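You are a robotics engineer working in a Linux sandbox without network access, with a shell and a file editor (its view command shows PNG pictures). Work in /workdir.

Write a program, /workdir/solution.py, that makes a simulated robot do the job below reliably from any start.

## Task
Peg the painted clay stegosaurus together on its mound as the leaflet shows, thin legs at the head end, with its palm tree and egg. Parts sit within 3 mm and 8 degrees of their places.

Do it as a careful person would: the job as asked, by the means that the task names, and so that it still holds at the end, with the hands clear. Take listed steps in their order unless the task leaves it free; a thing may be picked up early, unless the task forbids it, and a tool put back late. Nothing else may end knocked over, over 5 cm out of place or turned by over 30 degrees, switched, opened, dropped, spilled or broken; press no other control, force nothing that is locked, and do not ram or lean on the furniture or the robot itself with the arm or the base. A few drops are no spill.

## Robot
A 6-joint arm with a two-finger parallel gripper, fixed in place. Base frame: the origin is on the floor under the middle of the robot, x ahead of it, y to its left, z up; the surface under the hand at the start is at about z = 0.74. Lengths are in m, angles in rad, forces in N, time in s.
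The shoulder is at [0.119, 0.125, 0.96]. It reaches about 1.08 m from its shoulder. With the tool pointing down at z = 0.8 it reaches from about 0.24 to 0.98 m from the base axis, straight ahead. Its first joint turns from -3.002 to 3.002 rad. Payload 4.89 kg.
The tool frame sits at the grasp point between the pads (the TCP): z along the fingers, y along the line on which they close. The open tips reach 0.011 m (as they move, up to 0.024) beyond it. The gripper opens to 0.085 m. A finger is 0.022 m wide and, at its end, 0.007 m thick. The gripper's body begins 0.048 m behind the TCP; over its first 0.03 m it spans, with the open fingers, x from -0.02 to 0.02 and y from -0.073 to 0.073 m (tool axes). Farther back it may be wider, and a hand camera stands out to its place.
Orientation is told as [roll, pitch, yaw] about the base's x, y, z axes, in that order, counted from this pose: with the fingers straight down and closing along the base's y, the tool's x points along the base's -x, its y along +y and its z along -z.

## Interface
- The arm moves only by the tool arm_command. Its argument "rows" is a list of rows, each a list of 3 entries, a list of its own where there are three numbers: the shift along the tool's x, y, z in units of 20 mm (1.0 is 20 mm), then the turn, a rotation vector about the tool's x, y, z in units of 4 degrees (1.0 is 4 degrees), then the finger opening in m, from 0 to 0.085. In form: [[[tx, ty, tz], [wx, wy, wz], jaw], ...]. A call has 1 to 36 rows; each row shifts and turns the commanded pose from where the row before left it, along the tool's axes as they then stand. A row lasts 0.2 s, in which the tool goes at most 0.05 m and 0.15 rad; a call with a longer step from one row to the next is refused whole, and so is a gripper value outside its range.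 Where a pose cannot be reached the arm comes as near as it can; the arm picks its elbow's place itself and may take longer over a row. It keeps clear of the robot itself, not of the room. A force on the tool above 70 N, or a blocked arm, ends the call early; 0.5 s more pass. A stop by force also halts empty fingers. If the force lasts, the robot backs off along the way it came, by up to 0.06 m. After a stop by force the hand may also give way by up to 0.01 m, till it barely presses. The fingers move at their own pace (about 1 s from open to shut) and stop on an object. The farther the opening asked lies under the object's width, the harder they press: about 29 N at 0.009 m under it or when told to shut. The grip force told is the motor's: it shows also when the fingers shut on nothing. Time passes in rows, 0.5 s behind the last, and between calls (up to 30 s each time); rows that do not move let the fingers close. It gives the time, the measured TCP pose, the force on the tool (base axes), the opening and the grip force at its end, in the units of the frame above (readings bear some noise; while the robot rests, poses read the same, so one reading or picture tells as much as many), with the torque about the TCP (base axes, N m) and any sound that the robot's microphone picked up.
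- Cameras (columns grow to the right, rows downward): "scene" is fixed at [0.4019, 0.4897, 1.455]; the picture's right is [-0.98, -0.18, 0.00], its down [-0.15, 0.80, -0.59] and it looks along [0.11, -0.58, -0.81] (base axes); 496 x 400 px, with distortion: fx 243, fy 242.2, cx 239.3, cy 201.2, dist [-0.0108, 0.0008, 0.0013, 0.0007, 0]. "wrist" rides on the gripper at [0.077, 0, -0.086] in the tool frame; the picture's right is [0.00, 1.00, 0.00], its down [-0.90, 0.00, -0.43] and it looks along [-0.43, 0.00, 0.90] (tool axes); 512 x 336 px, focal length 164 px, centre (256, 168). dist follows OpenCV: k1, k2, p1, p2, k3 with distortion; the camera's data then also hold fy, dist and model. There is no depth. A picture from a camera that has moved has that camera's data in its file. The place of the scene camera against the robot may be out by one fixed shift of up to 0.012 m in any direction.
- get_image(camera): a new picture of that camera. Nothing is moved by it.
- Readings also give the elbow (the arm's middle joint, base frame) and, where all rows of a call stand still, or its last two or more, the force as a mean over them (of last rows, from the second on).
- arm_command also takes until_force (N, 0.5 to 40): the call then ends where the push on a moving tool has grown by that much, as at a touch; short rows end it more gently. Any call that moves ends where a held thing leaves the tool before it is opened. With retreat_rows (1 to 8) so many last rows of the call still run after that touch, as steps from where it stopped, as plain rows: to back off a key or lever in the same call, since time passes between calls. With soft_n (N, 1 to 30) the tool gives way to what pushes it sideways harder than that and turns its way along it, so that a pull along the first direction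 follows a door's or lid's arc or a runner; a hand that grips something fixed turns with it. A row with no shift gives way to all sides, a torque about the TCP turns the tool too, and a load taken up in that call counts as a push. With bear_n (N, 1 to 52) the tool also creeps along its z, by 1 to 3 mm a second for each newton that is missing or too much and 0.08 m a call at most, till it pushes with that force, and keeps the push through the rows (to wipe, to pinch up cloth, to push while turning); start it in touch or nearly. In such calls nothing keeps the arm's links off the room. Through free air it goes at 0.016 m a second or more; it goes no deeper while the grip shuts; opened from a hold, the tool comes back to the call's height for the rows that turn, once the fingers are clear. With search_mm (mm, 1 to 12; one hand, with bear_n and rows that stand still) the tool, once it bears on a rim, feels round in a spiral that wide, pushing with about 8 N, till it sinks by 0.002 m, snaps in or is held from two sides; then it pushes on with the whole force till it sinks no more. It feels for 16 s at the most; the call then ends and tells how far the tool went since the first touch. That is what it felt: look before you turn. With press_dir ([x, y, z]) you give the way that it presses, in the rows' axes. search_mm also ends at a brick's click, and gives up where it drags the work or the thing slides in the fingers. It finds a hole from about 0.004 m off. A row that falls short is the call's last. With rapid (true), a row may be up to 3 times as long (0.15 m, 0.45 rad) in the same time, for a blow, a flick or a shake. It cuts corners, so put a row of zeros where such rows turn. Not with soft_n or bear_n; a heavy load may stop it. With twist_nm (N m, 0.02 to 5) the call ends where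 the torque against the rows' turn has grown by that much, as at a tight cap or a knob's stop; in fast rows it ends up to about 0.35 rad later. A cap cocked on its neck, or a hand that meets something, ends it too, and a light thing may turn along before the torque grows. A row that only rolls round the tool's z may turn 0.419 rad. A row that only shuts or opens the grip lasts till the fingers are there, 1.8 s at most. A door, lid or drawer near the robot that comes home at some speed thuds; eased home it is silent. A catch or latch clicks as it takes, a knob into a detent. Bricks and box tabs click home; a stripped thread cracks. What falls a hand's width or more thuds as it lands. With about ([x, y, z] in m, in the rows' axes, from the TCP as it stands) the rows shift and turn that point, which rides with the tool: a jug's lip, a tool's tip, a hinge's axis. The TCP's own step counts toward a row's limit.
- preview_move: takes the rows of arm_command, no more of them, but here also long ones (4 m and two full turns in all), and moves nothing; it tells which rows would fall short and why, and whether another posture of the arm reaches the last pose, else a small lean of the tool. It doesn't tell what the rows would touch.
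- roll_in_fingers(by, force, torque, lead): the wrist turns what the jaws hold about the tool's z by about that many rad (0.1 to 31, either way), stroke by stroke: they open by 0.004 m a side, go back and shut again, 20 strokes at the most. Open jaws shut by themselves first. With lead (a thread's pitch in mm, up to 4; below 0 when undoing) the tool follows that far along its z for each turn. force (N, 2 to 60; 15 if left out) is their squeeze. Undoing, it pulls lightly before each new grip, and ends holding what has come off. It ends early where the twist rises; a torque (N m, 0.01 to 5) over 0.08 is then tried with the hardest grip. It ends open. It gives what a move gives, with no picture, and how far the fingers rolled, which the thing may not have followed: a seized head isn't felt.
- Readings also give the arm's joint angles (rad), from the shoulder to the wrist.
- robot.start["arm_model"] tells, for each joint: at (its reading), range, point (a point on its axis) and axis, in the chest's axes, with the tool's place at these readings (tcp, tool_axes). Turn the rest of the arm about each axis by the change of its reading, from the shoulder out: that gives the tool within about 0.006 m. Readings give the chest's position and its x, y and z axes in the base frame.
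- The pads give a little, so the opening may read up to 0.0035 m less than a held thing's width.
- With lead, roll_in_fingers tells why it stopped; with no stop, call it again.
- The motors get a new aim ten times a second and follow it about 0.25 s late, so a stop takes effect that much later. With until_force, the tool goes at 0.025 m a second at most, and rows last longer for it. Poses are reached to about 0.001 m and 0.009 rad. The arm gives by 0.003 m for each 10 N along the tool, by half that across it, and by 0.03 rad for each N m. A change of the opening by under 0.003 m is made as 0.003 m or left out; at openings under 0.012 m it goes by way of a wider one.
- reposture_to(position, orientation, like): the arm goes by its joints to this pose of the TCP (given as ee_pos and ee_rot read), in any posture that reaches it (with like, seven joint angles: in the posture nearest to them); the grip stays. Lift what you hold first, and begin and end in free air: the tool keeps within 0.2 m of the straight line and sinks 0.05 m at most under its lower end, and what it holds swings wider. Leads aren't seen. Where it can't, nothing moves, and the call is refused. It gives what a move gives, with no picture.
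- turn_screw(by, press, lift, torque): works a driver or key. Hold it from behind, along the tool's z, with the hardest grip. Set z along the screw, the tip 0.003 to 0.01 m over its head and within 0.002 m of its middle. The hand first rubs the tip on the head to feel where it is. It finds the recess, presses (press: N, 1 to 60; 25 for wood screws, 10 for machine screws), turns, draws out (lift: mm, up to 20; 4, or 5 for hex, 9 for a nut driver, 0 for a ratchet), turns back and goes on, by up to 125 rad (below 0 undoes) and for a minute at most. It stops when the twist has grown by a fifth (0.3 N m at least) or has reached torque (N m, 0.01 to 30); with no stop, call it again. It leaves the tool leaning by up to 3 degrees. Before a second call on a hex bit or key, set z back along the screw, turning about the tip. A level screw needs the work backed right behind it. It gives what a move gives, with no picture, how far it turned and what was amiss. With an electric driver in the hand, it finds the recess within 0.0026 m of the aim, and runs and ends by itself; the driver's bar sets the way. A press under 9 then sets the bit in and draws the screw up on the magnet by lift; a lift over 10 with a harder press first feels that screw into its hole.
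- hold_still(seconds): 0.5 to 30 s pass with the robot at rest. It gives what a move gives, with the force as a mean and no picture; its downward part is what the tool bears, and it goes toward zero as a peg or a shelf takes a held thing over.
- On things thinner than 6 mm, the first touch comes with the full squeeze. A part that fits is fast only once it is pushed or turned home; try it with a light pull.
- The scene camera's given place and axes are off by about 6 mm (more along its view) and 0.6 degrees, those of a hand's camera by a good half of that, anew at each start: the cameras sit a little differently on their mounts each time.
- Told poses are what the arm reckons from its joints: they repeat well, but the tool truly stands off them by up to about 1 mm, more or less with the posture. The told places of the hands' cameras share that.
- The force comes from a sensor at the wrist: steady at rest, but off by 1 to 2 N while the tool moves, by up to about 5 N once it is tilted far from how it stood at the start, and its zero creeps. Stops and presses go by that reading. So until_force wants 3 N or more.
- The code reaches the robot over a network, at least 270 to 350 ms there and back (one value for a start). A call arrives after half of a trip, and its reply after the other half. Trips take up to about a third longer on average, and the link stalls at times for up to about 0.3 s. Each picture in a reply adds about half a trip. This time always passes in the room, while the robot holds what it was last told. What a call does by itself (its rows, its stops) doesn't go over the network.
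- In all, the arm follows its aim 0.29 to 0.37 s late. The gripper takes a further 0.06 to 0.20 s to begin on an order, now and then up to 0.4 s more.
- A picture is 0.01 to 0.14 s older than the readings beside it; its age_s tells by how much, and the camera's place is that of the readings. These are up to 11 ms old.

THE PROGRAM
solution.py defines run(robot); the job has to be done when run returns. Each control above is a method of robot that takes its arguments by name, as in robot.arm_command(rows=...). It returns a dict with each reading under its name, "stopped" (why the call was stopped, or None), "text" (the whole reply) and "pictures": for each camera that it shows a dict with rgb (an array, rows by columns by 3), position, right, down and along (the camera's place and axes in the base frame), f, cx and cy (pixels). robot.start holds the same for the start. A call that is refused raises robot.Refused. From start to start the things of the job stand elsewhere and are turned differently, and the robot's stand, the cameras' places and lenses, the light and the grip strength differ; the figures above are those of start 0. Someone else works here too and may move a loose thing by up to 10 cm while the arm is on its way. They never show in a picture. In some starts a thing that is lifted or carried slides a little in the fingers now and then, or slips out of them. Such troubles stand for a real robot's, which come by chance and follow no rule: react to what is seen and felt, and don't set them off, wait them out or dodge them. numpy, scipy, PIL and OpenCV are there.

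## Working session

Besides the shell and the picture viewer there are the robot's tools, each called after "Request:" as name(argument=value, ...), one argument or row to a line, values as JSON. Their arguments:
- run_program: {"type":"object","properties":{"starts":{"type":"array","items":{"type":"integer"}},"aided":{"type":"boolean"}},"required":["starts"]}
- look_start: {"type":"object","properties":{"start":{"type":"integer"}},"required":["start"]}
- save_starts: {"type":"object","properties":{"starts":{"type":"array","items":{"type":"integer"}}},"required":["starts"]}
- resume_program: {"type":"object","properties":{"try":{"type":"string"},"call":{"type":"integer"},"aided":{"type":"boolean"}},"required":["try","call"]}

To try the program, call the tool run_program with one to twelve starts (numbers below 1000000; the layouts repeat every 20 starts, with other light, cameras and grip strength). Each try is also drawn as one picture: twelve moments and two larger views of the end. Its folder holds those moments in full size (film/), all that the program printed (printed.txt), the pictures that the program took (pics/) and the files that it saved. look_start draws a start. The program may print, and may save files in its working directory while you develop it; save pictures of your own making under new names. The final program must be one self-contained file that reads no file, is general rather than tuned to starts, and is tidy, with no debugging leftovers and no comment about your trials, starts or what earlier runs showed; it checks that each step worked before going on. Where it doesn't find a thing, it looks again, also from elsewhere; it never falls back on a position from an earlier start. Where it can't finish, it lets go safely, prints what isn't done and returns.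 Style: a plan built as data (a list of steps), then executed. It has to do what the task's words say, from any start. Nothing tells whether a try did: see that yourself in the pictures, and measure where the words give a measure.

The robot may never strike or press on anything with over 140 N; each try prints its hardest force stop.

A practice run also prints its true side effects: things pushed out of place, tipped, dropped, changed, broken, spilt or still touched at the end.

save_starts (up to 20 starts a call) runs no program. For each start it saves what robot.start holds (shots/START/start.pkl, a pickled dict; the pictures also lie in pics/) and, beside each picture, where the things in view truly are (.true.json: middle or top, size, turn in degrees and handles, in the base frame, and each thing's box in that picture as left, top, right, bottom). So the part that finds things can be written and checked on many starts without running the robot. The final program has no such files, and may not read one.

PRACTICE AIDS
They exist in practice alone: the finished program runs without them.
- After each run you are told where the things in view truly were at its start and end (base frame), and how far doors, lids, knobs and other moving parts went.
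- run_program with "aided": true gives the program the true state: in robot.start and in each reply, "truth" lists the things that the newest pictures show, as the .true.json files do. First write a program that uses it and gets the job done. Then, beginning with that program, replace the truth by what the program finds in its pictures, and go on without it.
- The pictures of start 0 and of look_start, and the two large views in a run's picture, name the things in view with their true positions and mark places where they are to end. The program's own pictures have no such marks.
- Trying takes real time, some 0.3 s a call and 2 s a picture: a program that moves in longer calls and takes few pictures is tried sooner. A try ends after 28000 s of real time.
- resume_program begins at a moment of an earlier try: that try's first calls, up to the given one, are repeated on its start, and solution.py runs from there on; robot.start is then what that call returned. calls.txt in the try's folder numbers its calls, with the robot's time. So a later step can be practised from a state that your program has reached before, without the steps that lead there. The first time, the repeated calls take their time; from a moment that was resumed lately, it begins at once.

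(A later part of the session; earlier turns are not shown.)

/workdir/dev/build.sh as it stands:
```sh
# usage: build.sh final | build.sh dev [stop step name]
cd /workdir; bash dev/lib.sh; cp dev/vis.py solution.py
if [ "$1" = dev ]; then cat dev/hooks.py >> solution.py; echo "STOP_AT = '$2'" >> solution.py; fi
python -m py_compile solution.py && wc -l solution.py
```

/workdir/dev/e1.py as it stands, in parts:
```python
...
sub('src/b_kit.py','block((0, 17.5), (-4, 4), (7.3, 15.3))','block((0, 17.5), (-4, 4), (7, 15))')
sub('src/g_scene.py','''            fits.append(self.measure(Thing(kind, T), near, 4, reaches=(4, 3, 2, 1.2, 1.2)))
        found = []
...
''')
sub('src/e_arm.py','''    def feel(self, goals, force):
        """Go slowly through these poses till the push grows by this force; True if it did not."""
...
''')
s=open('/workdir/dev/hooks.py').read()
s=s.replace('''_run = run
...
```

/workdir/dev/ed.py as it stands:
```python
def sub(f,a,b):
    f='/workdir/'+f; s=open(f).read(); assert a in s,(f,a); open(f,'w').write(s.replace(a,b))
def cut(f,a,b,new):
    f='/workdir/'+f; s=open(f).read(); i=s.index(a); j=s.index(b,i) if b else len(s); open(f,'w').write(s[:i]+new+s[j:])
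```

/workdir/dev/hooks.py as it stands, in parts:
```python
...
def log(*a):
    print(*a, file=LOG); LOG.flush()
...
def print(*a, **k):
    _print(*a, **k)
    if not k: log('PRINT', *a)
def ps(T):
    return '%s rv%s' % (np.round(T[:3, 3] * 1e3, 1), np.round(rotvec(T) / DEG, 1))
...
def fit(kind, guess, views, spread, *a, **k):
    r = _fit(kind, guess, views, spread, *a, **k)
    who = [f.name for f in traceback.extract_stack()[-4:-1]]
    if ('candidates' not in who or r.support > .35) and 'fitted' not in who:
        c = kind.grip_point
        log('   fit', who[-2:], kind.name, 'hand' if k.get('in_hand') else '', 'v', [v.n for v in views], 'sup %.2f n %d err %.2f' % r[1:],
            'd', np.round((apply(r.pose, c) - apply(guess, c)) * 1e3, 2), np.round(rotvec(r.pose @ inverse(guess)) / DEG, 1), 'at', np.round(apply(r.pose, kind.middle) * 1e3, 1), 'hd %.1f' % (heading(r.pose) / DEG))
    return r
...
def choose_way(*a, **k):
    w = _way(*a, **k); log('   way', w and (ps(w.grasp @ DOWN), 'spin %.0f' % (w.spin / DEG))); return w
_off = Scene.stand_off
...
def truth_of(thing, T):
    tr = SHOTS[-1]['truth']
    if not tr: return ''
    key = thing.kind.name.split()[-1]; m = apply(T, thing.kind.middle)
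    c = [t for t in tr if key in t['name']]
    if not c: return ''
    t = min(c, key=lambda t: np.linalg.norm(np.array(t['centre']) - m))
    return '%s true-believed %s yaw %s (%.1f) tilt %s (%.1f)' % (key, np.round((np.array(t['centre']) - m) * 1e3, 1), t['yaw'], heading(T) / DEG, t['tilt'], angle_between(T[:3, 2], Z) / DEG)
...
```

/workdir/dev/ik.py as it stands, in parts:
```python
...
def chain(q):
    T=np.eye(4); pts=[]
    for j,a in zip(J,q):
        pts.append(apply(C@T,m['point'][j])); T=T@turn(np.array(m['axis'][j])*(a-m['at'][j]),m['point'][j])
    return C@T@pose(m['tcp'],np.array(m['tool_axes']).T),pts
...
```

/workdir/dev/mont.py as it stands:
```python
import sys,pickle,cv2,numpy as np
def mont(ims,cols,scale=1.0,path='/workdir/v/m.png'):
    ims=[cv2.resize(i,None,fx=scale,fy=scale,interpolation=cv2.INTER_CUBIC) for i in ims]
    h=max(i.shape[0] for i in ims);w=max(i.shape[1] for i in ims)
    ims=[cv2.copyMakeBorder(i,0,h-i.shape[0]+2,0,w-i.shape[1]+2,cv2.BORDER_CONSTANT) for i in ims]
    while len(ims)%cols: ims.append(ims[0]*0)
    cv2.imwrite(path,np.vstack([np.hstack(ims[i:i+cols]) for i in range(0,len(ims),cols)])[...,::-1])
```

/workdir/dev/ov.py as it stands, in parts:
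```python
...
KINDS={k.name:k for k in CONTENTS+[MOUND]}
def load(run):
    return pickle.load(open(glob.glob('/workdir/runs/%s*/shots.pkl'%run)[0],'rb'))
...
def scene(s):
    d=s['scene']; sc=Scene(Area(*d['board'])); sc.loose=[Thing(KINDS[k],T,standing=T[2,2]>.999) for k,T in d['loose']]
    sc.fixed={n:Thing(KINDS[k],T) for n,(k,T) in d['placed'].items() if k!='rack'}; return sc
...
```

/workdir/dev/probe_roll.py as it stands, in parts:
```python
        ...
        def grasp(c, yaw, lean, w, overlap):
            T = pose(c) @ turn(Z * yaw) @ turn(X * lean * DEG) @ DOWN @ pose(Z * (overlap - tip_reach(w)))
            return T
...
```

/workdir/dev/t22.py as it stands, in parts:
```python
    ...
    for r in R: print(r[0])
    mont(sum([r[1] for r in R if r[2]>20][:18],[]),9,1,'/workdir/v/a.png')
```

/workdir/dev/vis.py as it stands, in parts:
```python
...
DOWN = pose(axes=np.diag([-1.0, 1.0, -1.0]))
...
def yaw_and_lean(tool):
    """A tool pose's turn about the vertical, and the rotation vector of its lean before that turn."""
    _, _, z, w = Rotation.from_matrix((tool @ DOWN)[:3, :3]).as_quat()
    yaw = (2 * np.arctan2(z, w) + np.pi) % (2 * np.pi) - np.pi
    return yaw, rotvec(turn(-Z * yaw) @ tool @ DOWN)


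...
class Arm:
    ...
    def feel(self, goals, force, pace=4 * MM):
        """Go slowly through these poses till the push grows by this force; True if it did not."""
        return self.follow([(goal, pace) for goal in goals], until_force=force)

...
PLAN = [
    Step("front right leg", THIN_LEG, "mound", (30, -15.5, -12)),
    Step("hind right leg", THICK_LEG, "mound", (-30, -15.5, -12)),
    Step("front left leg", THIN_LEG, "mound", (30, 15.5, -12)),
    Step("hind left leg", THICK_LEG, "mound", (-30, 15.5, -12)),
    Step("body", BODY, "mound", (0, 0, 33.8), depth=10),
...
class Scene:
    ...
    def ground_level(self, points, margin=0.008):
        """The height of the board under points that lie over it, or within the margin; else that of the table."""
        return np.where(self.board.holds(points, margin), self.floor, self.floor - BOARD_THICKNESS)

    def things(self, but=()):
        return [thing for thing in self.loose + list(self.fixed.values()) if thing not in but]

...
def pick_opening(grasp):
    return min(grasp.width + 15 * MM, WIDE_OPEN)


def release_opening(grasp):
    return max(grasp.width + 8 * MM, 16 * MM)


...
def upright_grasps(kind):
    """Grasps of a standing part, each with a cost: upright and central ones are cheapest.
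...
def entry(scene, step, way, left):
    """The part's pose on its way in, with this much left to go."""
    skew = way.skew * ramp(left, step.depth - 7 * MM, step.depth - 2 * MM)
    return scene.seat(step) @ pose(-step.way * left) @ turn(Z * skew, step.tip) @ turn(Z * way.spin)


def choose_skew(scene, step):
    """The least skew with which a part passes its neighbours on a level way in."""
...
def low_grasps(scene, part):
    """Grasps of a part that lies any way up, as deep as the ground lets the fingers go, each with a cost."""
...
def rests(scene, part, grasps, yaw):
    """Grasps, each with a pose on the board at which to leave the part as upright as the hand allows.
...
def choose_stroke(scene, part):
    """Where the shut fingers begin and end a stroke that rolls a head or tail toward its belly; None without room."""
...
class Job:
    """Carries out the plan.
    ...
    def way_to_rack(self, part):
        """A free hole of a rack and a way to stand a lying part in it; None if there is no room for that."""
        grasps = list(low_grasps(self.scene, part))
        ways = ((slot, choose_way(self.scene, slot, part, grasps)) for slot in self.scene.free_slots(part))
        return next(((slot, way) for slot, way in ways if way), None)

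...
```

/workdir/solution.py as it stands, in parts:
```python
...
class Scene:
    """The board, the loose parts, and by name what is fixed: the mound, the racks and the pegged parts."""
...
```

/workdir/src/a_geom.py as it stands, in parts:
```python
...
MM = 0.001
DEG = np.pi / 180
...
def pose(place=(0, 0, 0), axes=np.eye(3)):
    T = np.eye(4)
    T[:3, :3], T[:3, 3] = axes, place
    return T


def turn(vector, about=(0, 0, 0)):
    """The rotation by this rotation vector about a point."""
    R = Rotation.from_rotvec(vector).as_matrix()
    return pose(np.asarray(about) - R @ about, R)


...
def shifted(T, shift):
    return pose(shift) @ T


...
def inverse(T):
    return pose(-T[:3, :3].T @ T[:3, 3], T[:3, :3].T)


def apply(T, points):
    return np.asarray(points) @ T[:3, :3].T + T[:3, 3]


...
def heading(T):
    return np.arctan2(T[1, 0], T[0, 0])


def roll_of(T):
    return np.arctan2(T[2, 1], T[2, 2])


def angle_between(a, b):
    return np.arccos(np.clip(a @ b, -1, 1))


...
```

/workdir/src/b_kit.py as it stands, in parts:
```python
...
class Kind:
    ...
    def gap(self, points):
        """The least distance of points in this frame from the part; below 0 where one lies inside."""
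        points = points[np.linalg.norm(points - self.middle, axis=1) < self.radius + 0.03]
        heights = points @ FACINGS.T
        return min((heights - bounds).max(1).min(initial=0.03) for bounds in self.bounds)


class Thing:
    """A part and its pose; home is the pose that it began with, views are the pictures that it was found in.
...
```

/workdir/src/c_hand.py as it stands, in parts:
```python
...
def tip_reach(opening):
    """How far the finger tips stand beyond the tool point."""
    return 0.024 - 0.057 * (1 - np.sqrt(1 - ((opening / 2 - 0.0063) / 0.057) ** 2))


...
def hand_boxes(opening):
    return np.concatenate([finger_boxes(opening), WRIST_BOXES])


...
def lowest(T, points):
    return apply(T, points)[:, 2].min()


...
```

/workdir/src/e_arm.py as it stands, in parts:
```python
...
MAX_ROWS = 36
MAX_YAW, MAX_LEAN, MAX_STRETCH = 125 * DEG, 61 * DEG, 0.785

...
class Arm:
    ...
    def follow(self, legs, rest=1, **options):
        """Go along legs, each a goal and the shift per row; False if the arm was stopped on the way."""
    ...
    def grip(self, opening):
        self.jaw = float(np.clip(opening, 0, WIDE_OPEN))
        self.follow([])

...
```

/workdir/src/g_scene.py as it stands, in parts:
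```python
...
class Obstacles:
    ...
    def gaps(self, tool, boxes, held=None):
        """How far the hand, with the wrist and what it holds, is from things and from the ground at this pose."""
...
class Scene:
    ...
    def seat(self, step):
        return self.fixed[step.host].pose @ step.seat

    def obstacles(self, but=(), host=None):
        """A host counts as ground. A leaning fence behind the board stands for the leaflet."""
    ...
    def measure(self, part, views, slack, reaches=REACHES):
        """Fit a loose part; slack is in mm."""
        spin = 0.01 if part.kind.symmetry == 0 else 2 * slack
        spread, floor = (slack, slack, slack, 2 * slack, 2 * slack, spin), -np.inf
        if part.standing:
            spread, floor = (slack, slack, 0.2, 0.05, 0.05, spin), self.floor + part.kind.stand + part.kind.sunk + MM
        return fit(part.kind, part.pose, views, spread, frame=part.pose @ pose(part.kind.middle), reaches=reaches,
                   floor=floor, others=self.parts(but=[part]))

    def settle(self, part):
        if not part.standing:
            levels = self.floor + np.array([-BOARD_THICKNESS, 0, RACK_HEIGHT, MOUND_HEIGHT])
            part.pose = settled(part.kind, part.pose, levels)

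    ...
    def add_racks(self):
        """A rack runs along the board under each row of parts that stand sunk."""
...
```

```bash
cd /workdir/dev; python - <<'E'
from ed import *
sub('src/g_scene.py','''    def settle(self, part):
        if not part.standing:
''','''    def lies(self, part):
        return not part.standing and part not in self.fixed.values()

    def settle(self, part):
        if self.lies(part):
''')
sub('src/j_job.py','''        if part.standing:
            return arm.feel([shifted(above''','''        if not self.scene.lies(part):
            return arm.feel([shifted(above''')
sub('dev/hooks.py',"ps(w.grasp @ DOWN)","ps(w.grasp.pose @ DOWN), 'w %.0f' % (w.grasp.width / MM)")
E
cat > t14.py <<'E'
from ov import *
import time
S=load(sys.argv[1]); s=[s for s in S if s['step']][0]; sc=scene(s); sc.add_racks()
for st in PLAN:
    t=time.time(); part=min([p for p in sc.loose if p.kind is st.kind],key=lambda p:np.linalg.norm(p.middle-sc.seat(st)[:3,3]))
    w=choose_way(sc,st,part,upright_grasps(part.kind)); ob=sc.obstacles(but=[part],host=sc.fixed[st.host])
    there=entry(sc,st,w,st.short)@w.grasp.pose; y,l=yaw_and_lean(there)
    print('%-20s yaw %4.0f>%4.0f lean %s gaps there %s here %s %.1fs'%(st.name,yaw_and_lean(part.pose@w.grasp.pose)[0]/DEG,y/DEG,np.round(l[:2]/DEG),ob.gaps(there,hand_boxes(release_opening(w.grasp)))*1e3,ob.gaps(part.pose@w.grasp.pose,hand_boxes(pick_opening(w.grasp)))*1e3,time.time()-t), 'skew %.0f'%(choose_skew(sc,st)/DEG))
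    sc.loose.remove(part); sc.fixed[st.name]=Thing(st.kind,sc.fixed[st.host].home@st.seat@st.sag@turn(Z*w.spin))
E
bash lib.sh; export OMP_NUM_THREADS=1; python t14.py 015_start36; grep -E "way|=====" ../runs/015_start36/log.txt | cut -c1-100 | paste - - | head -20
```

```text
front right leg      yaw   -0>  -0 lean [0. 0.] gaps there [20.   6.4] here [6.01 7.11] 0.7s skew 0
hind right leg       yaw    0>   0 lean [0. 0.] gaps there [12.62  6.62] here [30.31  7.33] 0.7s skew 0
front left leg       yaw    0>   0 lean [0. 0.] gaps there [14.51  6.4 ] here [6.05 6.9 ] 0.7s skew 0
hind left leg        yaw   -0>  -0 lean [0. 0.] gaps there [12.62  6.62] here [20.   7.4] 0.7s skew 0
body                 yaw  -90> -90 lean [0. 0.] gaps there [20.12 20.  ] here [36.77 15.83] 0.0s skew 0
head                 yaw   90>  90 lean [0. 0.] gaps there [50.56 14.76] here [35.05  4.31] 0.0s skew 0
tail                 yaw  -90> -90 lean [0. 0.] gaps there [50.47 16.58] here [20.    3.82] 0.0s skew 6
front yellow plate   yaw  -90> -90 lean [0. 0.] gaps there [20.    3.17] here [26.42 11.45] 0.0s skew 0
front orange plate   yaw  -91> -90 lean [0. 0.] gaps there [7.63 9.45] here [32.31 10.08] 0.0s skew 0
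red plate            yaw  -90> -90 lean [0. 0.] gaps there [ 6.86 10.6 ] here [ 4.8  10.16] 0.0s skew 0
hind orange plate    yaw  -90> -90 lean [0. 0.] gaps there [5.94 9.45] here [29.9  10.17] 0.0s skew 0
hind yellow plate    yaw  -90> -90 lean [0. 0.] gaps there [5.61 3.17] here [34.8  11.62] 0.1s skew 0
inner tail spike     yaw  -90> -90 lean [0. 8.] gaps there [33.24  6.13] here [20.   4.5] 1.0s skew 0
outer tail spike     yaw  -90> -90 lean [ 0. -1.] gaps there [10.82  6.26] here [42.05  4.39] 0.7s skew 0
egg                  yaw  -15> -15 lean [  0. -16.] gaps there [5.3  2.51] here [32.84  2.93] 3.3s skew 0
palm trunk           yaw    0>   0 lean [0. 0.] gaps there [13.57 20.  ] here [ 7.25 20.  ] 0.8s skew 0
palm crown           yaw   -0>   0 lean [0. 0.] gaps there [28.98 25.74] here [31.3   8.36] 0.5s skew 0
===== front right leg cpu 11.1	   way ('[ 0.   0.  41.9] rv[0. 0. 0.]', 'spin -90')
===== hind right leg cpu 12.4	   way ('[ 0.   0.  41.6] rv[0. 0. 0.]', 'spin -90')
===== front left leg cpu 13.6	   way ('[ 0.   0.  41.9] rv[0. 0. 0.]', 'spin -90')
===== hind left leg cpu 14.9	   way ('[ 0.   0.  41.6] rv[0. 0. 0.]', 'spin -90')
===== body cpu 16.2	   way ('[ 0.   0.  31.5] rv[  0.   0. 180.]', 'spin 0')
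===== head cpu 16.9	   way ('[27.   0.  26.6] rv[0. 0. 0.]', 'spin 0')
   way ('[27.   0.  26.6] rv[0. 0. 0.]', 'spin 0')	===== tail cpu 18.8
   way ('[-30.    0.   26.1] rv[  0.   0. 180.]', 'spin 0')	===== front yellow plate cpu 19.5
   way ('[ 0.   0.  47.4] rv[  0.   0. 180.]', 'spin 0')	===== front orange plate cpu 20.1
   way ('[ 0.   0.  45.9] rv[  0.   0. 180.]', 'spin 0')	===== red plate cpu 20.6
   way ('[ 0.   0.  45.9] rv[  0.   0. 180.]', 'spin 0')	===== hind orange plate cpu 21.1
   way ('[ 0.   0.  45.9] rv[  0.   0. 180.]', 'spin 0')	===== hind yellow plate cpu 21.6
   way ('[ 0.   0.  47.4] rv[  0.   0. 180.]', 'spin 0')	===== inner tail spike cpu 22.2
   way ('[-0.  -2.6 42.3] rv[  6.3   6.3 -89.8]', 'spin -89')	===== outer tail spike cpu 23.8
   way ('[ 0.  0. 41.] rv[ -0.  -0. -90.]', 'spin -90')	===== egg cpu 25.2
   way ('[-5.3  1.4 35.1] rv[ -2.1 -15.9 -14.9]', 'spin -90')	===== palm trunk cpu 28.2
   way ('[  0.   0. 106.] rv[0. 0. 0.]', 'spin -90')	===== palm crown cpu 29.6
   way ('[ 0.   0.  25.1] rv[0. 0. 0.]', 'spin 0')	===== inspect
===== front right leg cpu 34.5	
```

```bash
cd /workdir/dev; export OMP_NUM_THREADS=1; (time python t18.py) 2>&1 | tail -40
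```

```text
13 tail         rank 1/5 d8 score 0.88 ([1, 1, 2], 'tilt 1/0', '') 6s
13 head         rank 3/4 d6 score 0.98 ([-1, 0, 1], 'tilt 0/0', 'S') 6s
13 palm crown   rank 1/3 d6 score 0.95 ([0, 0, 1], 'tilt 24/25', '') 11s
13 palm trunk   rank None/0 d9000 score 0.68 ([0, 1, 2], 'tilt 92/91', '') 3s
13 thick leg    rank 0/2 d1 score 0.90 ([-1, 1, 1], 'tilt 93/91', '') 3s
13 red plate    rank 0/1 d4 score 0.90 ([1, 1, 1], 'tilt 88/90', '') 3s
13 thin leg     rank 0/1 d4 score 0.89 ([0, 0, 2], 'tilt 0/0', 'S') 3s
13 egg          rank 0/1 d7 score 0.89 ([0, 0, 1], 'tilt 81/81', '') 2s
13 yellow plate rank 0/2 d7 score 0.81 ([1, 0, 5], 'tilt 81/90', '') 3s
13 tail spike   rank 1/28 d9 score 0.90 ([1, 0, 1], 'tilt 90/93', '') 3s
33 tail         rank 3/7 d2 score 0.94 ([1, 0, 1], 'tilt 141/147', '') 5s
33 head         rank 2/5 d7 score 0.96 ([0, 0, 0], 'tilt 0/0', 'S') 6s
33 palm crown   rank 1/4 d3 score 0.92 ([1, -1, 0], 'tilt 157/156', '') 9s
33 palm trunk   rank 0/2 d8 score 0.66 ([0, 0, 0], 'tilt 91/91', '') 3s
33 thick leg    rank 0/3 d3 score 0.88 ([1, 0, 0], 'tilt 93/91', '') 3s
33 red plate    rank 0/1 d7 score 0.87 ([0, -1, 1], 'tilt 61/64', '') 3s
33 thin leg     rank 0/3 d14 score 0.83 ([0, 0, 0], 'tilt 1/0', '') 3s
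33 egg          rank 0/1 d1 score 0.87 ([1, -1, 1], 'tilt 98/87', '') 2s
33 yellow plate rank 0/4 d1 score 0.80 ([0, 0, 1], 'tilt 75/80', '') 3s
33 tail spike   rank 0/18 d4 score 0.92 ([0, 0, 0], 'tilt 93/93', '') 3s
28 tail         rank 2/4 d5 score 0.90 ([-1, 1, 1], 'tilt 13/13', '') 6s
28 head         rank 3/4 d6 score 0.95 ([-1, 1, 0], 'tilt 53/54', '') 5s
28 palm crown   rank 1/3 d3 score 0.97 ([0, 0, 0], 'tilt 3/0', '') 11s
28 palm trunk   rank 0/1 d3 score 0.66 ([-1, 0, 0], 'tilt 84/85', '') 3s
28 thick leg    rank 0/2 d6 score 0.95 ([0, 1, 0], 'tilt 88/91', '') 3s
28 red plate    rank 0/1 d9 score 0.87 ([0, 0, 0], 'tilt 82/88', '') 3s
28 thin leg     rank 0/1 d4 score 0.81 ([0, 0, 1], 'tilt 84/91', '') 3s
28 egg          rank 0/1 d13 score 0.89 ([-1, 0, 1], 'tilt 7/180', '') 2s
28 yellow plate rank 0/2 d7 score 0.84 ([0, 1, 0], 'tilt 76/80', '') 3s
28 tail spike   rank 0/24 d10 score 0.84 ([-1, 0, 0], 'tilt 104/93', '') 4s

real	2m4.435s
user	2m3.937s
sys	0m0.603s
```

```bash
cd /workdir/dev; export OMP_NUM_THREADS=1; sed -i 's/Pool(8)/Pool(2)/; s#/workdir/v/a.png#/workdir/v/b.png#' t22.py; (time python t22.py o) 2>&1 | tail -40
```

```text
165/16 tail true 0 got 0 S sc 1.02 [0, 0, 2] 7s
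164/16 head true 0 got 0 S sc 0.99 [1, 1, -1] 8s
175/16 tail true 0 got 0 S sc 1.02 [0, 0, 1] 8s
175/19 tail true 166 got 165  sc 0.91 [1, -1, 1] 7s
175/22 tail true 105 got 112  sc 0.89 [1, 0, 1] 7s
175/25 tail true 105 got 110  sc 0.94 [0, 0, 1] 7s
175/37 tail true 166 got 154  sc 0.85 [2, 0, 1] 7s
174/16 head true 0 got 0 S sc 0.98 [1, 1, -1] 8s
174/19 head true 153 got 153  sc 0.91 [1, 0, 1] 7s
174/22 head true 111 got 107  sc 0.97 [0, 1, 1] 8s
174/25 head true 111 got 110  sc 0.97 [1, 1, 1] 8s
174/37 head true 134 got 132  sc 0.92 [2, 0, 0] 7s
180/16 tail true 0 got 0 S sc 1.02 [1, 0, 1] 7s
180/22 tail true 55 got 57  sc 0.98 [1, 1, 1] 7s
185/16 head true 0 got 0 S sc 0.98 [0, 0, 0] 8s
185/22 head true 54 got 54  sc 0.96 [0, 0, 1] 7s
185/25 head true 111 got 119  sc 0.98 [0, 0, 1] 8s
185/28 head true 111 got 113  sc 0.98 [-1, 0, 1] 8s
185/34 head true 142 got 118  sc 0.95 [1, 0, 1] 7s
185/37 head true 134 got 139  sc 0.92 [1, 0, 1] 7s
185/46 head true 153 got 152  sc 0.93 [1, 0, 1] 7s
185/49 head true 119 got 119  sc 0.91 [1, 0, 1] 8s
185/52 head true 153 got 148  sc 0.93 [1, 1, 2] 7s
182/16 body true 0 got 0 S sc 1.03 [-1, 0, 1] 6s
1413/43 head true 0 got 0 S sc 0.98 [-1, 0, 1] 6s
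1413/46 tail true 0 got 1  sc 0.88 [1, 1, 2] 6s
1433/43 head true 0 got 0 S sc 0.96 [0, 0, 0] 6s
1433/46 tail true 147 got 141  sc 0.94 [1, 0, 1] 5s
1428/43 head true 54 got 53  sc 0.94 [-1, 1, 0] 6s
1428/46 tail true 13 got 13  sc 0.90 [-1, 1, 1] 6s
1535/43 tail true 166 got 172  sc 0.92 [3, 1, -1] 7s

real	1m52.888s
user	3m38.313s
sys	0m0.662s
```

```bash
cd /workdir/dev; export OMP_NUM_THREADS=1; cat > t25.py <<'E'
from ov import *
import time
F=pickle.load(open('fallen.pkl','rb'))
def describe(T): 
    y,l=yaw_and_lean(T); return 'yaw %.0f lean %.0f'%(y/DEG,np.linalg.norm(l)/DEG)
def inset(g): 
    p=apply(inverse(g.pose),g.point); return 'w %.0f tip %.1f side %.1f'%(g.width*1e3,(tip_reach(g.width)-p[2])*1e3,11-abs(p[0])*1e3)
def plan(sc,step,part):
    kind=part.kind; job=Job.__new__(Job); job.scene=sc
    if part.standing:
        w=choose_way(sc,step,part,upright_grasps(kind))
        if w: return 'direct'
    s=choose_stroke(sc,part)
    if s: return 'stroke %s %.0f mm'%(describe(s[0]),np.linalg.norm((s[1]-s[0])[:3,3])*1e3)
    r=job.way_to_rack(part) if kind.stand else None
    if r:
        slot,w=r; return 'rack pick %s place %s %s'%(describe(part.pose@w.grasp.pose),describe(entry(sc,slot,w,0)@w.grasp.pose),inset(w.grasp))
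    sc.loose.remove(part)
    options=list(islice(rests(sc,part,low_grasps(sc,part),heading(sc.seat(step))),0,60,5))
    useful=(o for o in options if not kind.stand or job.way_to_rack(Thing(kind,o[1])))
    g,rest=next(chain(useful,options),(None,None)); sc.loose.append(part)
    if g is None: return 'NO ROOM'
    return 'lay pick %s place %s at %s tilt %.0f %s'%(describe(part.pose@g.pose),describe(rest@g.pose),np.round(rest[:3,3]*1e3),angle_between(rest[:3,2],Z)/DEG,inset(g))
def scene_at(base,step):
    sc=scene(base); sc.add_racks()
    for st in PLAN:
        part=min([p for p in sc.loose if p.kind is st.kind],key=lambda p:np.linalg.norm(p.middle-sc.seat(st)[:3,3])); sc.loose.remove(part)
        if st is step: return sc
        sc.fixed[st.name]=Thing(st.kind,sc.fixed[st.host].home@st.seat@st.sag)
if __name__=='__main__':
  for r,parts in F.items():
    if sys.argv[1:] and r[-2:] not in sys.argv[1:]: continue
    base=[s for s in load(r) if s['step']][0]
    for name,T in parts:
        k=KINDS[name]; step=[s for s in PLAN if s.kind is k][0]; sc=scene_at(base,step)
        part=Thing(k,T,standing=T[2,2]>.99999); sc.loose.append(part); t=time.time()
        print(r[-2:],'%-12s'%name,np.round(part.middle*1e3),'tilt %3.0f:'%(angle_between(T[:3,2],Z)/DEG),plan(sc,step,part),'%.0fs'%(time.time()-t),flush=True)
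E
timeout 550 python t25.py 13 2>&1 | tail -20
```

```text
13 tail         [704. 155. 786.] tilt   1: NO ROOM 11s
13 head         [681. 266. 766.] tilt   0: direct 0s
13 palm crown   [790. -14. 768.] tilt  24: lay pick yaw -44 lean 17 place yaw 45 lean 7 at [615. 327. 753.] tilt 0 w 53 tip 6.0 side 11.0 8s
13 palm trunk   [900. -23. 750.] tilt  92: NO ROOM 20s
13 thick leg    [613.  76. 766.] tilt  93: NO ROOM 13s
13 red plate    [655.   4. 756.] tilt  88: rack pick yaw -101 lean 60 place yaw -1 lean 28 w 25 tip 1.5 side 1.5 4s
13 thin leg     [647. 135. 782.] tilt   0: direct 1s
13 egg          [722. 123. 783.] tilt  81: NO ROOM 21s
13 yellow plate [620. 115. 760.] tilt  81: NO ROOM 1s
13 tail spike   [687. -36. 759.] tilt  90: NO ROOM 30s
```

```bash
cd /workdir/dev; export OMP_NUM_THREADS=1; (timeout 550 python t25.py 33 > /tmp/a.txt 2>&1 &) ; timeout 550 python t25.py 28 2>&1 | tail -20; sleep 20; cat /tmp/a.txt
```

```text
28 tail         [691. 296. 773.] tilt  13: lay pick yaw 103 lean 2 place yaw 90 lean 13 at [646. 395. 752.] tilt 0 w 26 tip 6.0 side 11.0 2s
28 head         [589. 337. 768.] tilt  53: stroke yaw -74 lean 0 24 mm 0s
28 palm crown   [787. -45. 765.] tilt   3: lay pick yaw -45 lean 2 place yaw -90 lean 3 at [616. 328. 752.] tilt 0 w 53 tip 6.0 side 11.0 6s
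28 palm trunk   [667. -15. 765.] tilt  84: rack pick yaw -17 lean 50 place yaw -17 lean 34 w 14 tip 6.0 side 11.0 10s
28 thick leg    [646. 151. 765.] tilt  88: rack pick yaw -51 lean 38 place yaw -1 lean 53 w 25 tip 4.0 side 4.0 5s
28 red plate    [642. -14. 756.] tilt  82: NO ROOM 2s
28 thin leg     [675. 262. 763.] tilt  84: rack pick yaw -37 lean 45 place yaw -7 lean 39 w 19 tip 4.0 side 4.0 3s
28 egg          [733. -81. 780.] tilt   7: rack pick yaw -82 lean 21 place yaw -84 lean 20 w 19 tip 4.0 side 11.0 18s
28 yellow plate [702. 132. 781.] tilt  76: NO ROOM 9s
28 tail spike   [646.  23. 758.] tilt 104: lay pick yaw -93 lean 45 place yaw -90 lean 59 at [616. 306. 758.] tilt 90 w 12 tip 1.5 side 1.5 36s
33 tail         [637. 381. 762.] tilt 141: stroke yaw 11 lean 0 23 mm 0s
33 head         [687. 265. 765.] tilt   0: lay pick yaw 55 lean 0 place yaw 90 lean 0 at [757. 304. 752.] tilt 0 w 27 tip 6.0 side 11.0 4s
33 palm crown   [798. -65. 765.] tilt 157: lay pick yaw -23 lean 10 place yaw 90 lean 58 at [607. 340. 780.] tilt 95 w 53 tip 4.0 side 11.0 5s
33 palm trunk   [824.  -7. 760.] tilt  91: lay pick yaw 8 lean 5 place yaw 90 lean 4 at [637. 297. 761.] tilt 90 w 15 tip 6.0 side 11.0 35s
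33 thick leg    [649.  95. 765.] tilt  93: NO ROOM 17s
33 red plate    [843.  22. 754.] tilt  61: NO ROOM 3s
33 thin leg     [699. 142. 800.] tilt   1: rack pick yaw -7 lean 0 place yaw -7 lean 1 w 19 tip 6.0 side 11.0 3s
33 egg          [729. -35. 762.] tilt  98: NO ROOM 15s
33 yellow plate [699. 111. 782.] tilt  75: rack pick yaw 7 lean 40 place yaw 90 lean 35 w 6 tip 4.0 side 11.0 1s
```

```bash
cd /workdir/dev; export OMP_NUM_THREADS=1; cat > t26.py <<'E'
from t25 import *
from multiprocessing import Pool
base=[s for s in load('015_start36') if s['step']][0]
def one(a):
    name,roll,seed=a; rng=np.random.default_rng(seed)
    k=KINDS[name]; step=[s for s in PLAN if s.kind is k][0]; sc=scene_at(base,step); home=[p for p in scene(base).loose if p.kind is k][0].pose
    for _ in range(100):
        T=shifted(turn(Z*rng.normal(0,YS)*DEG,apply(home,k.middle))@home,np.r_[rng.normal(0,SH,2),0])@turn(X*roll*DEG,k.grip_point)
        lvl=sc.ground_level(apply(T,k.middle),0); T=shifted(T,Z*(lvl-lowest(T,k.points)))
        if all(t.kind.gap(apply(inverse(t.pose),apply(T,k.skin)))>0 for t in sc.things()): break
    part=Thing(k,T,standing=roll==0 and lvl>sc.floor-.005); sc.loose.append(part); t=time.time()
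    return '%-5s roll %4d hd %4.0f %s: %s %.0fs'%(name,roll,heading(T)/DEG,np.round(part.middle*1e3),plan(sc,step,part),time.time()-t)
YS,SH=float(sys.argv[1]),float(sys.argv[2])
C=[('body',r) for r in (0,0,85,-85,100,-100,180)]+[('head',r) for r in (0,0,54,-54,111,-111,134,-153)]+[('tail',r) for r in (0,0,55,-55,105,-105,166,-166)]
for r in Pool(2).imap(one,[(n,r,i+100*int(sys.argv[3])) for i,(n,r) in enumerate(C)]): print(r,flush=True)
E
timeout 550 python t26.py 25 .025 0
```

```text
body  roll    0 hd   93 [769. 381. 781.]: direct 0s
body  roll    0 hd   99 [793. 373. 781.]: direct 0s
body  roll   85 hd   95 [766. 355. 782.]: lay pick yaw 93 lean 27 place yaw 94 lean 46 at [758. 331. 761.] tilt 15 w 66 tip 6.0 side 11.0 1s
body  roll  -85 hd   76 [755. 361. 782.]: lay pick yaw -104 lean 25 place yaw 0 lean 45 at [765. 308. 760.] tilt 15 w 66 tip 6.0 side 11.0 1s
body  roll  100 hd   74 [774. 405. 779.]: lay pick yaw -106 lean 10 place yaw -90 lean 55 at [719. 451. 767.] tilt 35 w 57 tip 6.0 side 11.0 1s
body  roll -100 hd   70 [733. 361. 779.]: lay pick yaw 70 lean 10 place yaw 0 lean 55 at [735. 435. 767.] tilt 35 w 57 tip 6.0 side 11.0 1s
body  roll  180 hd  116 [817. 301. 781.]: lay pick yaw -64 lean 0 place yaw -90 lean 55 at [712. 451. 798.] tilt 125 w 56 tip 6.0 side 11.0 1s
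head  roll    0 hd   90 [595. 371. 765.]: direct 0s
head  roll    0 hd   47 [554. 344. 765.]: direct 0s
head  roll   54 hd   70 [596. 336. 769.]: stroke yaw -20 lean 0 25 mm 0s
head  roll  -54 hd   62 [568. 359. 769.]: stroke yaw -28 lean 0 25 mm 0s
head  roll  111 hd   91 [624. 409. 766.]: stroke yaw 1 lean 0 50 mm 0s
head  roll -111 hd   90 [611. 397. 766.]: stroke yaw -0 lean 0 50 mm 0s
head  roll  134 hd  136 [512. 403. 754.]: lay pick yaw -47 lean 24 place yaw -81 lean 53 at [603. 428. 772.] tilt 70 w 25 tip 4.0 side 7.0 1s
head  roll -153 hd  107 [562. 338. 765.]: stroke yaw 17 lean 0 29 mm 0s
tail  roll    0 hd   54 [655. 373. 765.]: lay pick yaw 54 lean 0 place yaw 90 lean 0 at [645. 368. 752.] tilt 0 w 26 tip 6.0 side 11.0 1s
tail  roll    0 hd   75 [694. 389. 765.]: direct 0s
tail  roll   55 hd  117 [689. 351. 769.]: stroke yaw 27 lean 0 25 mm 0s
tail  roll  -55 hd   79 [647. 381. 769.]: stroke yaw -11 lean 0 25 mm 0s
tail  roll  105 hd   80 [706. 373. 766.]: stroke yaw -10 lean 0 48 mm 0s
tail  roll -105 hd   81 [705. 399. 766.]: stroke yaw -9 lean 0 48 mm 0s
tail  roll  166 hd   99 [717. 319. 765.]: stroke yaw 9 lean 0 34 mm 0s
tail  roll -166 hd   55 [647. 331. 765.]: stroke yaw -35 lean 0 34 mm 0s
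```

```bash
cd /workdir/dev; python - <<'E'
import pickle,numpy as np
P=[pickle.load(open(f'/workdir/shots/{i}/start.pkl','rb')) for i in range(20)]
print([[round(x,3) for x in p['ee_pos']] for p in P])
print(P[0]['arm_model'])
E
for r in 015_start35 015_start36 015_start37; do python - <<E
import pickle
S=pickle.load(open('/workdir/runs/$r/shots.pkl','rb')); print(S[0]['ee'][:3,3])
E
grep -m2 find_board /workdir/runs/$r/log.txt | cut -c1-100; head -3 /workdir/runs/$r/calls.txt | cut -c1-200; done; ls /workdir/runs/015_start35
```

```text
[[0.491, -0.057, 1.038], [0.545, 0.128, 1.08], [0.639, 0.036, 1.029], [0.424, 0.39, 1.078], [0.452, -0.333, 1.093], [0.558, 0.056, 1.048], [0.409, -0.21, 1.039], [0.474, 0.412, 1.09], [0.367, 0.366, 1.0], [0.586, -0.141, 1.087], [0.382, -0.26, 1.077], [0.512, 0.344, 1.018], [0.388, 0.493, 1.083], [0.293, 0.371, 0.997], [0.584, -0.13, 1.052], [0.543, -0.141, 1.101], [0.43, 0.364, 1.003], [0.383, 0.435, 1.066], [0.62, 0.023, 1.054], [0.432, -0.302, 1.086]]
{'at': [-0.44454, -0.15516, 0.0, 1.98479, 1.82963, 1.57115, -0.44454], 'range': [[-2.96706, 2.96706], [-1.65806, 1.95477], [0.0, 0.0], [0.03491, 2.86234], [-1.15192, 4.76475], [-2.96706, 2.96706], [-3.05433, 3.05433]], 'point': [[0.06, 0.0, 0.0], [0.1193, 0.1246, 0.0], [0.1193, 0.1246, 0.0], [0.0037, 0.0346, 0.4199], [0.3458, -0.1284, 0.3196], [0.4004, -0.0137, 0.3196], [0.4907, -0.0567, 0.2196]], 'axis': [[0.0, 0.0, 1.0], [0.43, 0.9028, 0.0], [0.0, 0.0, 0.0], [0.43, 0.9028, 0.0], [-0.43, -0.9028, 0.0], [-0.9028, 0.43, 0.0], [-0.0002, -0.0003, -1.0]], 'slides': [False, False, False, False, False, False, False], 'tcp': [0.4907, -0.0568, 0.0775], 'tool_axes': [[-1.0, -0.0001, 0.0002], [-0.0001, 1.0, -0.0003], [-0.0002, -0.0003, -1.0]]}
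[0.6503 0.1001 1.0605]
   2.6 survey/find_board [ 650.3  100.1 1060.5] yaw 0 lean [0. 0.] e [0.3 0.1 0.5] F [ 0.4 -0.6 -0.3
1 2.6 s arm_command
2 3.0 s get_image
3 8.0 s arm_command
[0.6499 0.1001 1.0597]
   2.8 survey/find_board [ 649.9  100.1 1059.7] yaw 0 lean [-0.1 -0. ] e [-0.1  0.1 -0.3] F [-0.3  0
1 2.8 s arm_command
2 3.2 s get_image
3 8.1 s arm_command
[0.6501 0.0998 1.0603]
   3.1 survey/find_board [ 650.1   99.8 1060.3] yaw 0 lean [0. 0.] e [ 0.1 -0.2  0.3] F [-0.7  0.4 -
1 3.1 s arm_command
2 3.5 s get_image
3 8.6 s arm_command
calls.txt
film
film.png
log.txt
pics
printed.txt
shots.pkl
solution.py
```

```bash
cd /workdir/dev; python - <<'E'
from ed import *
sub('src/e_arm.py','125 * DEG, 61','140 * DEG, 61')
E
cat > sab.py <<'E'

# ---- dev: drops on purpose, to practise the recovery
STARTS = np.array([[0.491, -0.057, 1.038], [0.545, 0.128, 1.08], [0.639, 0.036, 1.029], [0.424, 0.39, 1.078], [0.452, -0.333, 1.093], [0.558, 0.056, 1.048], [0.409, -0.21, 1.039], [0.474, 0.412, 1.09], [0.367, 0.366, 1.0], [0.586, -0.141, 1.087], [0.382, -0.26, 1.077], [0.512, 0.344, 1.018], [0.388, 0.493, 1.083], [0.293, 0.371, 0.997], [0.584, -0.13, 1.052], [0.543, -0.141, 1.101], [0.43, 0.364, 1.003], [0.383, 0.435, 1.066], [0.62, 0.023, 1.054], [0.432, -0.302, 1.086]])
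_peg = Job.peg
def peg(self, step, way, first=()):
    n = int(np.linalg.norm(STARTS - self.arm.robot.start['ee_pos'], axis=1).argmin())
    todo = ST.setdefault('sab', dict(SAB.get(n, {})))
    if step.name in todo and step in PLAN:
        roll, pitch, height, share = todo.pop(step.name); arm = self.arm
        arm.follow(list(first)); first = ()
        P = arm.aim @ self.held.pose; ax = P[:3, 0]
        up = shifted(arm.aim, Z * height * MM)
        T = shifted(up, (self.scene.seat(step) - P)[:3, 3] * [1, 1, 0] * share)
        T = turn(ax * roll * DEG, T[:3, 3]) @ turn(np.cross(Z, ax) * pitch * DEG, T[:3, 3]) @ T
        arm.follow([(up, .012), (T, .02)]); jaw = arm.jaw
        arm.grip(min(jaw + .03, .085)); arm.follow([(shifted(T, Z * .03), .02), (shifted(up, Z * .05), .02)]); arm.grip(jaw); log('DROPPED', step.name)
    return _peg(self, step, way, first)
Job.peg = peg
E
cat >> hooks.py <<'E'
_mo = Scene.make_out
def make_out(self, kind, views, near):
    ST['quiet'] = True; t = time.process_time()
    s, p = _mo(self, kind, views, near); ST['quiet'] = False
    log('   MADE OUT', kind.name, 'near', np.round(near * 1e3), 'score %.2f' % s, p and (np.round(p.middle * 1e3), 'roll %.0f' % (roll_of(p.pose) / DEG), 'standing' if p.standing else '', truth_of(p, p.pose)), 'cpu %.0f' % (time.process_time() - t)); return s, p
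Scene.make_out = make_out
for _name in ('stroke', 'set_down', 'put_back', 'push_on', 'set_upright', 'seek'):
    def _wrap(f, name=_name):
        def g(self, *a, **k):
            log('  >>', name.upper(), 'cpu %.0f' % time.process_time()); return f(self, *a, **k)
        return g
    setattr(Job, _name, _wrap(getattr(Job, _name)))
E
python - <<'E'
from ed import *
sub('dev/hooks.py',"    if ('candidates' not in who or r.support > .35) and 'fitted' not in who:","    if ('candidates' not in who or r.support > .35) and 'fitted' not in who and not ST.get('quiet'):")
sub('dev/hooks.py',"key = thing.kind.name.split()[-1]; m = apply(T, thing.kind.middle)\n    c = [t for t in tr if key in t['name']]","key = thing.kind.name.split()[-1]; m = apply(T, thing.kind.middle)\n    c = [t for t in tr if key in t['name'] and not (key == 'tail' and 'spike' in t['name'])]")
E
cat > sabbuild.sh <<'E'
# sabbuild.sh "stop step" "python dict"
cd /workdir; bash dev/build.sh dev "$1"; cat dev/sab.py >> solution.py; echo "SAB = $2" >> solution.py; python -m py_compile solution.py
E
bash sabbuild.sh "front yellow plate" "{0:{'body':(45,0,60,0),'head':(50,0,60,0),'tail':(-50,0,60,0)}, 2:{'body':(0,0,65,0),'head':(-55,20,70,0),'tail':(55,-15,70,0)}, 4:{'body':(-55,0,65,0),'head':(0,0,70,.3),'tail':(0,0,70,.2)}}"
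```

```text
2083 solution.py
```

Request:
run_program(
  starts=[0,2,4],
  aided=true,
)

```text
start 0: the program ran to its end; ended at 345 s after 160 calls; force stops 0; side effects: st head on the floor; picture: runs/019_start0/film.png
truly, at the start (base frame, m): thin green leg middle [0.578, 0.225, 0.782], turned -90.0 degrees; thin green leg middle [0.578, 0.125, 0.782], turned -90.0 degrees; thick green leg middle [0.578, 0.075, 0.782], turned -90.0 degrees; thick green leg middle [0.578, 0.175, 0.782], turned -90.0 degrees; green dinosaur body middle [0.773, 0.365, 0.78], turned -90.0 degrees; green dinosaur head middle [0.588, 0.378, 0.765], turned -90.0 degrees; green dinosaur tail middle [0.678, 0.363, 0.764], turned -90.0 degrees; yellow back plate middle [0.583, -0.065, 0.771], turned -90.0 degrees; orange back plate middle [0.583, -0.185, 0.774], turned -90.0 degrees; red back plate middle [0.643, -0.065, 0.778], turned -90.0 degrees; orange back plate middle [0.583, -0.125, 0.774], turned -90.0 degrees; yellow back plate middle [0.643, -0.125, 0.771], turned -90.0 degrees; cream tail spike middle [0.643, -0.185, 0.774], turned -90.0 degrees; brown palm trunk middle [0.728, -0.065, 0.814], turned -90.0 degrees; green palm crown middle [0.793, -0.13, 0.765], turned -90.0 degrees; blue clay egg middle [0.728, -0.185, 0.772], turned -90.0 degrees
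truly, at the end (base frame, m): thin green leg middle [0.723, 0.15, 0.788], turned -90.0 degrees; thick green leg middle [0.723, 0.09, 0.788], turned -99.0 degrees; green dinosaur body middle [0.738, 0.12, 0.834], turned -90.0 degrees; green dinosaur tail middle [0.678, 0.363, 0.764], turned -90.0 degrees; red back plate middle [0.643, -0.065, 0.778], turned -90.0 degrees; brown palm trunk middle [0.728, -0.065, 0.814], turned -90.0 degrees; green palm crown middle [0.793, -0.13, 0.765], turned -90.0 degrees; blue clay egg middle [0.728, -0.185, 0.772], turned -90.0 degrees; dinosaur leaflet middle [0.991, 0.217, 0.873], turned -81.0 degrees; brown clay mound middle [0.738, 0.12, 0.762], turned -90.0 degrees; figure parts board middle [0.688, 0.12, 0.753], turned -90.0 degrees
body: the body slipped out
head: the head slipped out
Stopped: the head was not found.
Not done: head, tail, front yellow plate, front orange plate, red plate, hind orange plate, hind yellow plate, inner tail spike, outer tail spike, egg, palm trunk, palm crown

start 2: the program ran to its end; ended at 735 s after 295 calls; force stops 0; side effects: none; picture: runs/019_start2/film.png
truly, at the start (base frame, m): thin green leg middle [0.578, 0.225, 0.782], turned -90.0 degrees; thin green leg middle [0.578, 0.125, 0.782], turned -90.0 degrees; thick green leg middle [0.578, 0.075, 0.782], turned -90.0 degrees; thick green leg middle [0.578, 0.175, 0.782], turned -90.0 degrees; green dinosaur body middle [0.773, 0.365, 0.78], turned -90.0 degrees; green dinosaur head middle [0.588, 0.378, 0.765], turned -90.0 degrees; green dinosaur tail middle [0.678, 0.363, 0.764], turned -90.0 degrees; yellow back plate middle [0.583, -0.065, 0.771], turned -90.0 degrees; orange back plate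 middle [0.583, -0.185, 0.774], turned -90.0 degrees; red back plate middle [0.643, -0.065, 0.778], turned -90.0 degrees; orange back plate middle [0.583, -0.125, 0.774], turned -90.0 degrees; yellow back plate middle [0.643, -0.125, 0.771], turned -90.0 degrees; cream tail spike middle [0.643, -0.185, 0.774], turned -90.0 degrees; cream tail spike middle [0.578, -0.005, 0.774], turned -90.0 degrees; brown palm trunk middle [0.728, -0.065, 0.814], turned -90.0 degrees; green palm crown middle [0.793, -0.13, 0.765], turned -90.0 degrees
truly, at the end (base frame, m): thin green leg middle [0.723, 0.15, 0.788], turned -90.0 degrees; thick green leg middle [0.723, 0.09, 0.788], turned -90.0 degrees; green dinosaur body middle [0.739, 0.119, 0.834], turned -90.0 degrees; green dinosaur head middle [0.768, 0.33, 0.765], turned -90.0 degrees; green dinosaur tail middle [0.678, 0.363, 0.764], turned -90.0 degrees; yellow back plate middle [0.583, -0.065, 0.771], turned -90.0 degrees; orange back plate middle [0.583, -0.185, 0.774], turned -90.0 degrees; red back plate middle [0.643, -0.065, 0.778], turned -90.0 degrees; orange back plate middle [0.583, -0.125, 0.774], turned -90.0 degrees; yellow back plate middle [0.643, -0.125, 0.771], turned -90.0 degrees; cream tail spike middle [0.643, -0.185, 0.774], turned -90.0 degrees; brown palm trunk middle [0.728, -0.065, 0.814], turned -90.0 degrees; green palm crown middle [0.793, -0.13, 0.765], turned -90.0 degrees; blue clay egg middle [0.728, -0.185, 0.772], turned -90.0 degrees; brown clay mound middle [0.738, 0.12, 0.762], turned -90.0 degrees; dinosaur leaflet middle [0.986, 0.14, 0.873], turned -89.0 degrees
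body: the body slipped out
head: the head slipped out
head: the head was not where it had been seen
head: the arm was stopped on its way
head: the arm was stopped on its way
head: the arm was stopped on its way
Stopped: the head could not be put in place.
Not done: head, tail, front yellow plate, front orange plate, red plate, hind orange plate, hind yellow plate, inner tail spike, outer tail spike, egg, palm trunk, palm crown

start 4: the program ran to its end; ended at 484 s after 214 calls; force stops 0; side effects: none; picture: runs/019_start4/film.png
truly, at the start (base frame, m): thin green leg middle [0.578, 0.225, 0.782], turned -90.0 degrees; thin green leg middle [0.578, 0.125, 0.782], turned -90.0 degrees; thick green leg middle [0.578, 0.075, 0.782], turned -90.0 degrees; thick green leg middle [0.578, 0.175, 0.782], turned -90.0 degrees; green dinosaur body middle [0.773, 0.365, 0.78], turned -90.0 degrees; green dinosaur head middle [0.588, 0.378, 0.765], turned -90.0 degrees; green dinosaur tail middle [0.678, 0.363, 0.764], turned -90.0 degrees; yellow back plate middle [0.583, -0.065, 0.771], turned -90.0 degrees; orange back plate middle [0.583, -0.185, 0.774], turned -90.0 degrees; red back plate middle [0.643, -0.065, 0.778], turned -90.0 degrees; orange back plate middle [0.583, -0.125, 0.774], turned -90.0 degrees; yellow back plate middle [0.643, -0.125, 0.771], turned -90.0 degrees; cream tail spike middle [0.578, -0.005, 0.774], turned -90.0 degrees; brown palm trunk middle [0.728, -0.065, 0.814], turned -90.0 degrees; green palm crown middle [0.793, -0.13, 0.765], turned -90.0 degrees; blue clay egg middle [0.728, -0.185, 0.772], turned -90.0 degrees
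truly, at the end (base frame, m): thin green leg middle [0.723, 0.151, 0.788], turned -90.0 degrees; thick green leg middle [0.723, 0.091, 0.788], turned -90.0 degrees; green dinosaur body middle [0.739, 0.121, 0.834], turned -90.0 degrees; green dinosaur head middle [0.739, 0.217, 0.821], turned -90.0 degrees; green dinosaur tail middle [0.739, 0.011, 0.82], turned -90.0 degrees; yellow back plate middle [0.583, -0.065, 0.771], turned -90.0 degrees; orange back plate middle [0.583, -0.185, 0.774], turned -90.0 degrees; red back plate middle [0.643, -0.065, 0.778], turned -90.0 degrees; orange back plate middle [0.583, -0.125, 0.774], turned -90.0 degrees; yellow back plate middle [0.643, -0.125, 0.771], turned -90.0 degrees; cream tail spike middle [0.578, -0.005, 0.774], turned -90.0 degrees; brown palm trunk middle [0.728, -0.065, 0.814], turned -90.0 degrees; green palm crown middle [0.793, -0.13, 0.765], turned -90.0 degrees; blue clay egg middle [0.728, -0.185, 0.772], turned -90.0 degrees; brown clay mound middle [0.738, 0.12, 0.762], turned -90.0 degrees; figure parts board middle [0.688, 0.12, 0.753], turned -90.0 degrees
body: the body slipped out
head: the head slipped out
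tail: the tail slipped out
Stopped: dev stop.
Not done: front yellow plate, front orange plate, red plate, hind orange plate, hind yellow plate, inner tail spike, outer tail spike, egg, palm trunk, palm crown
```

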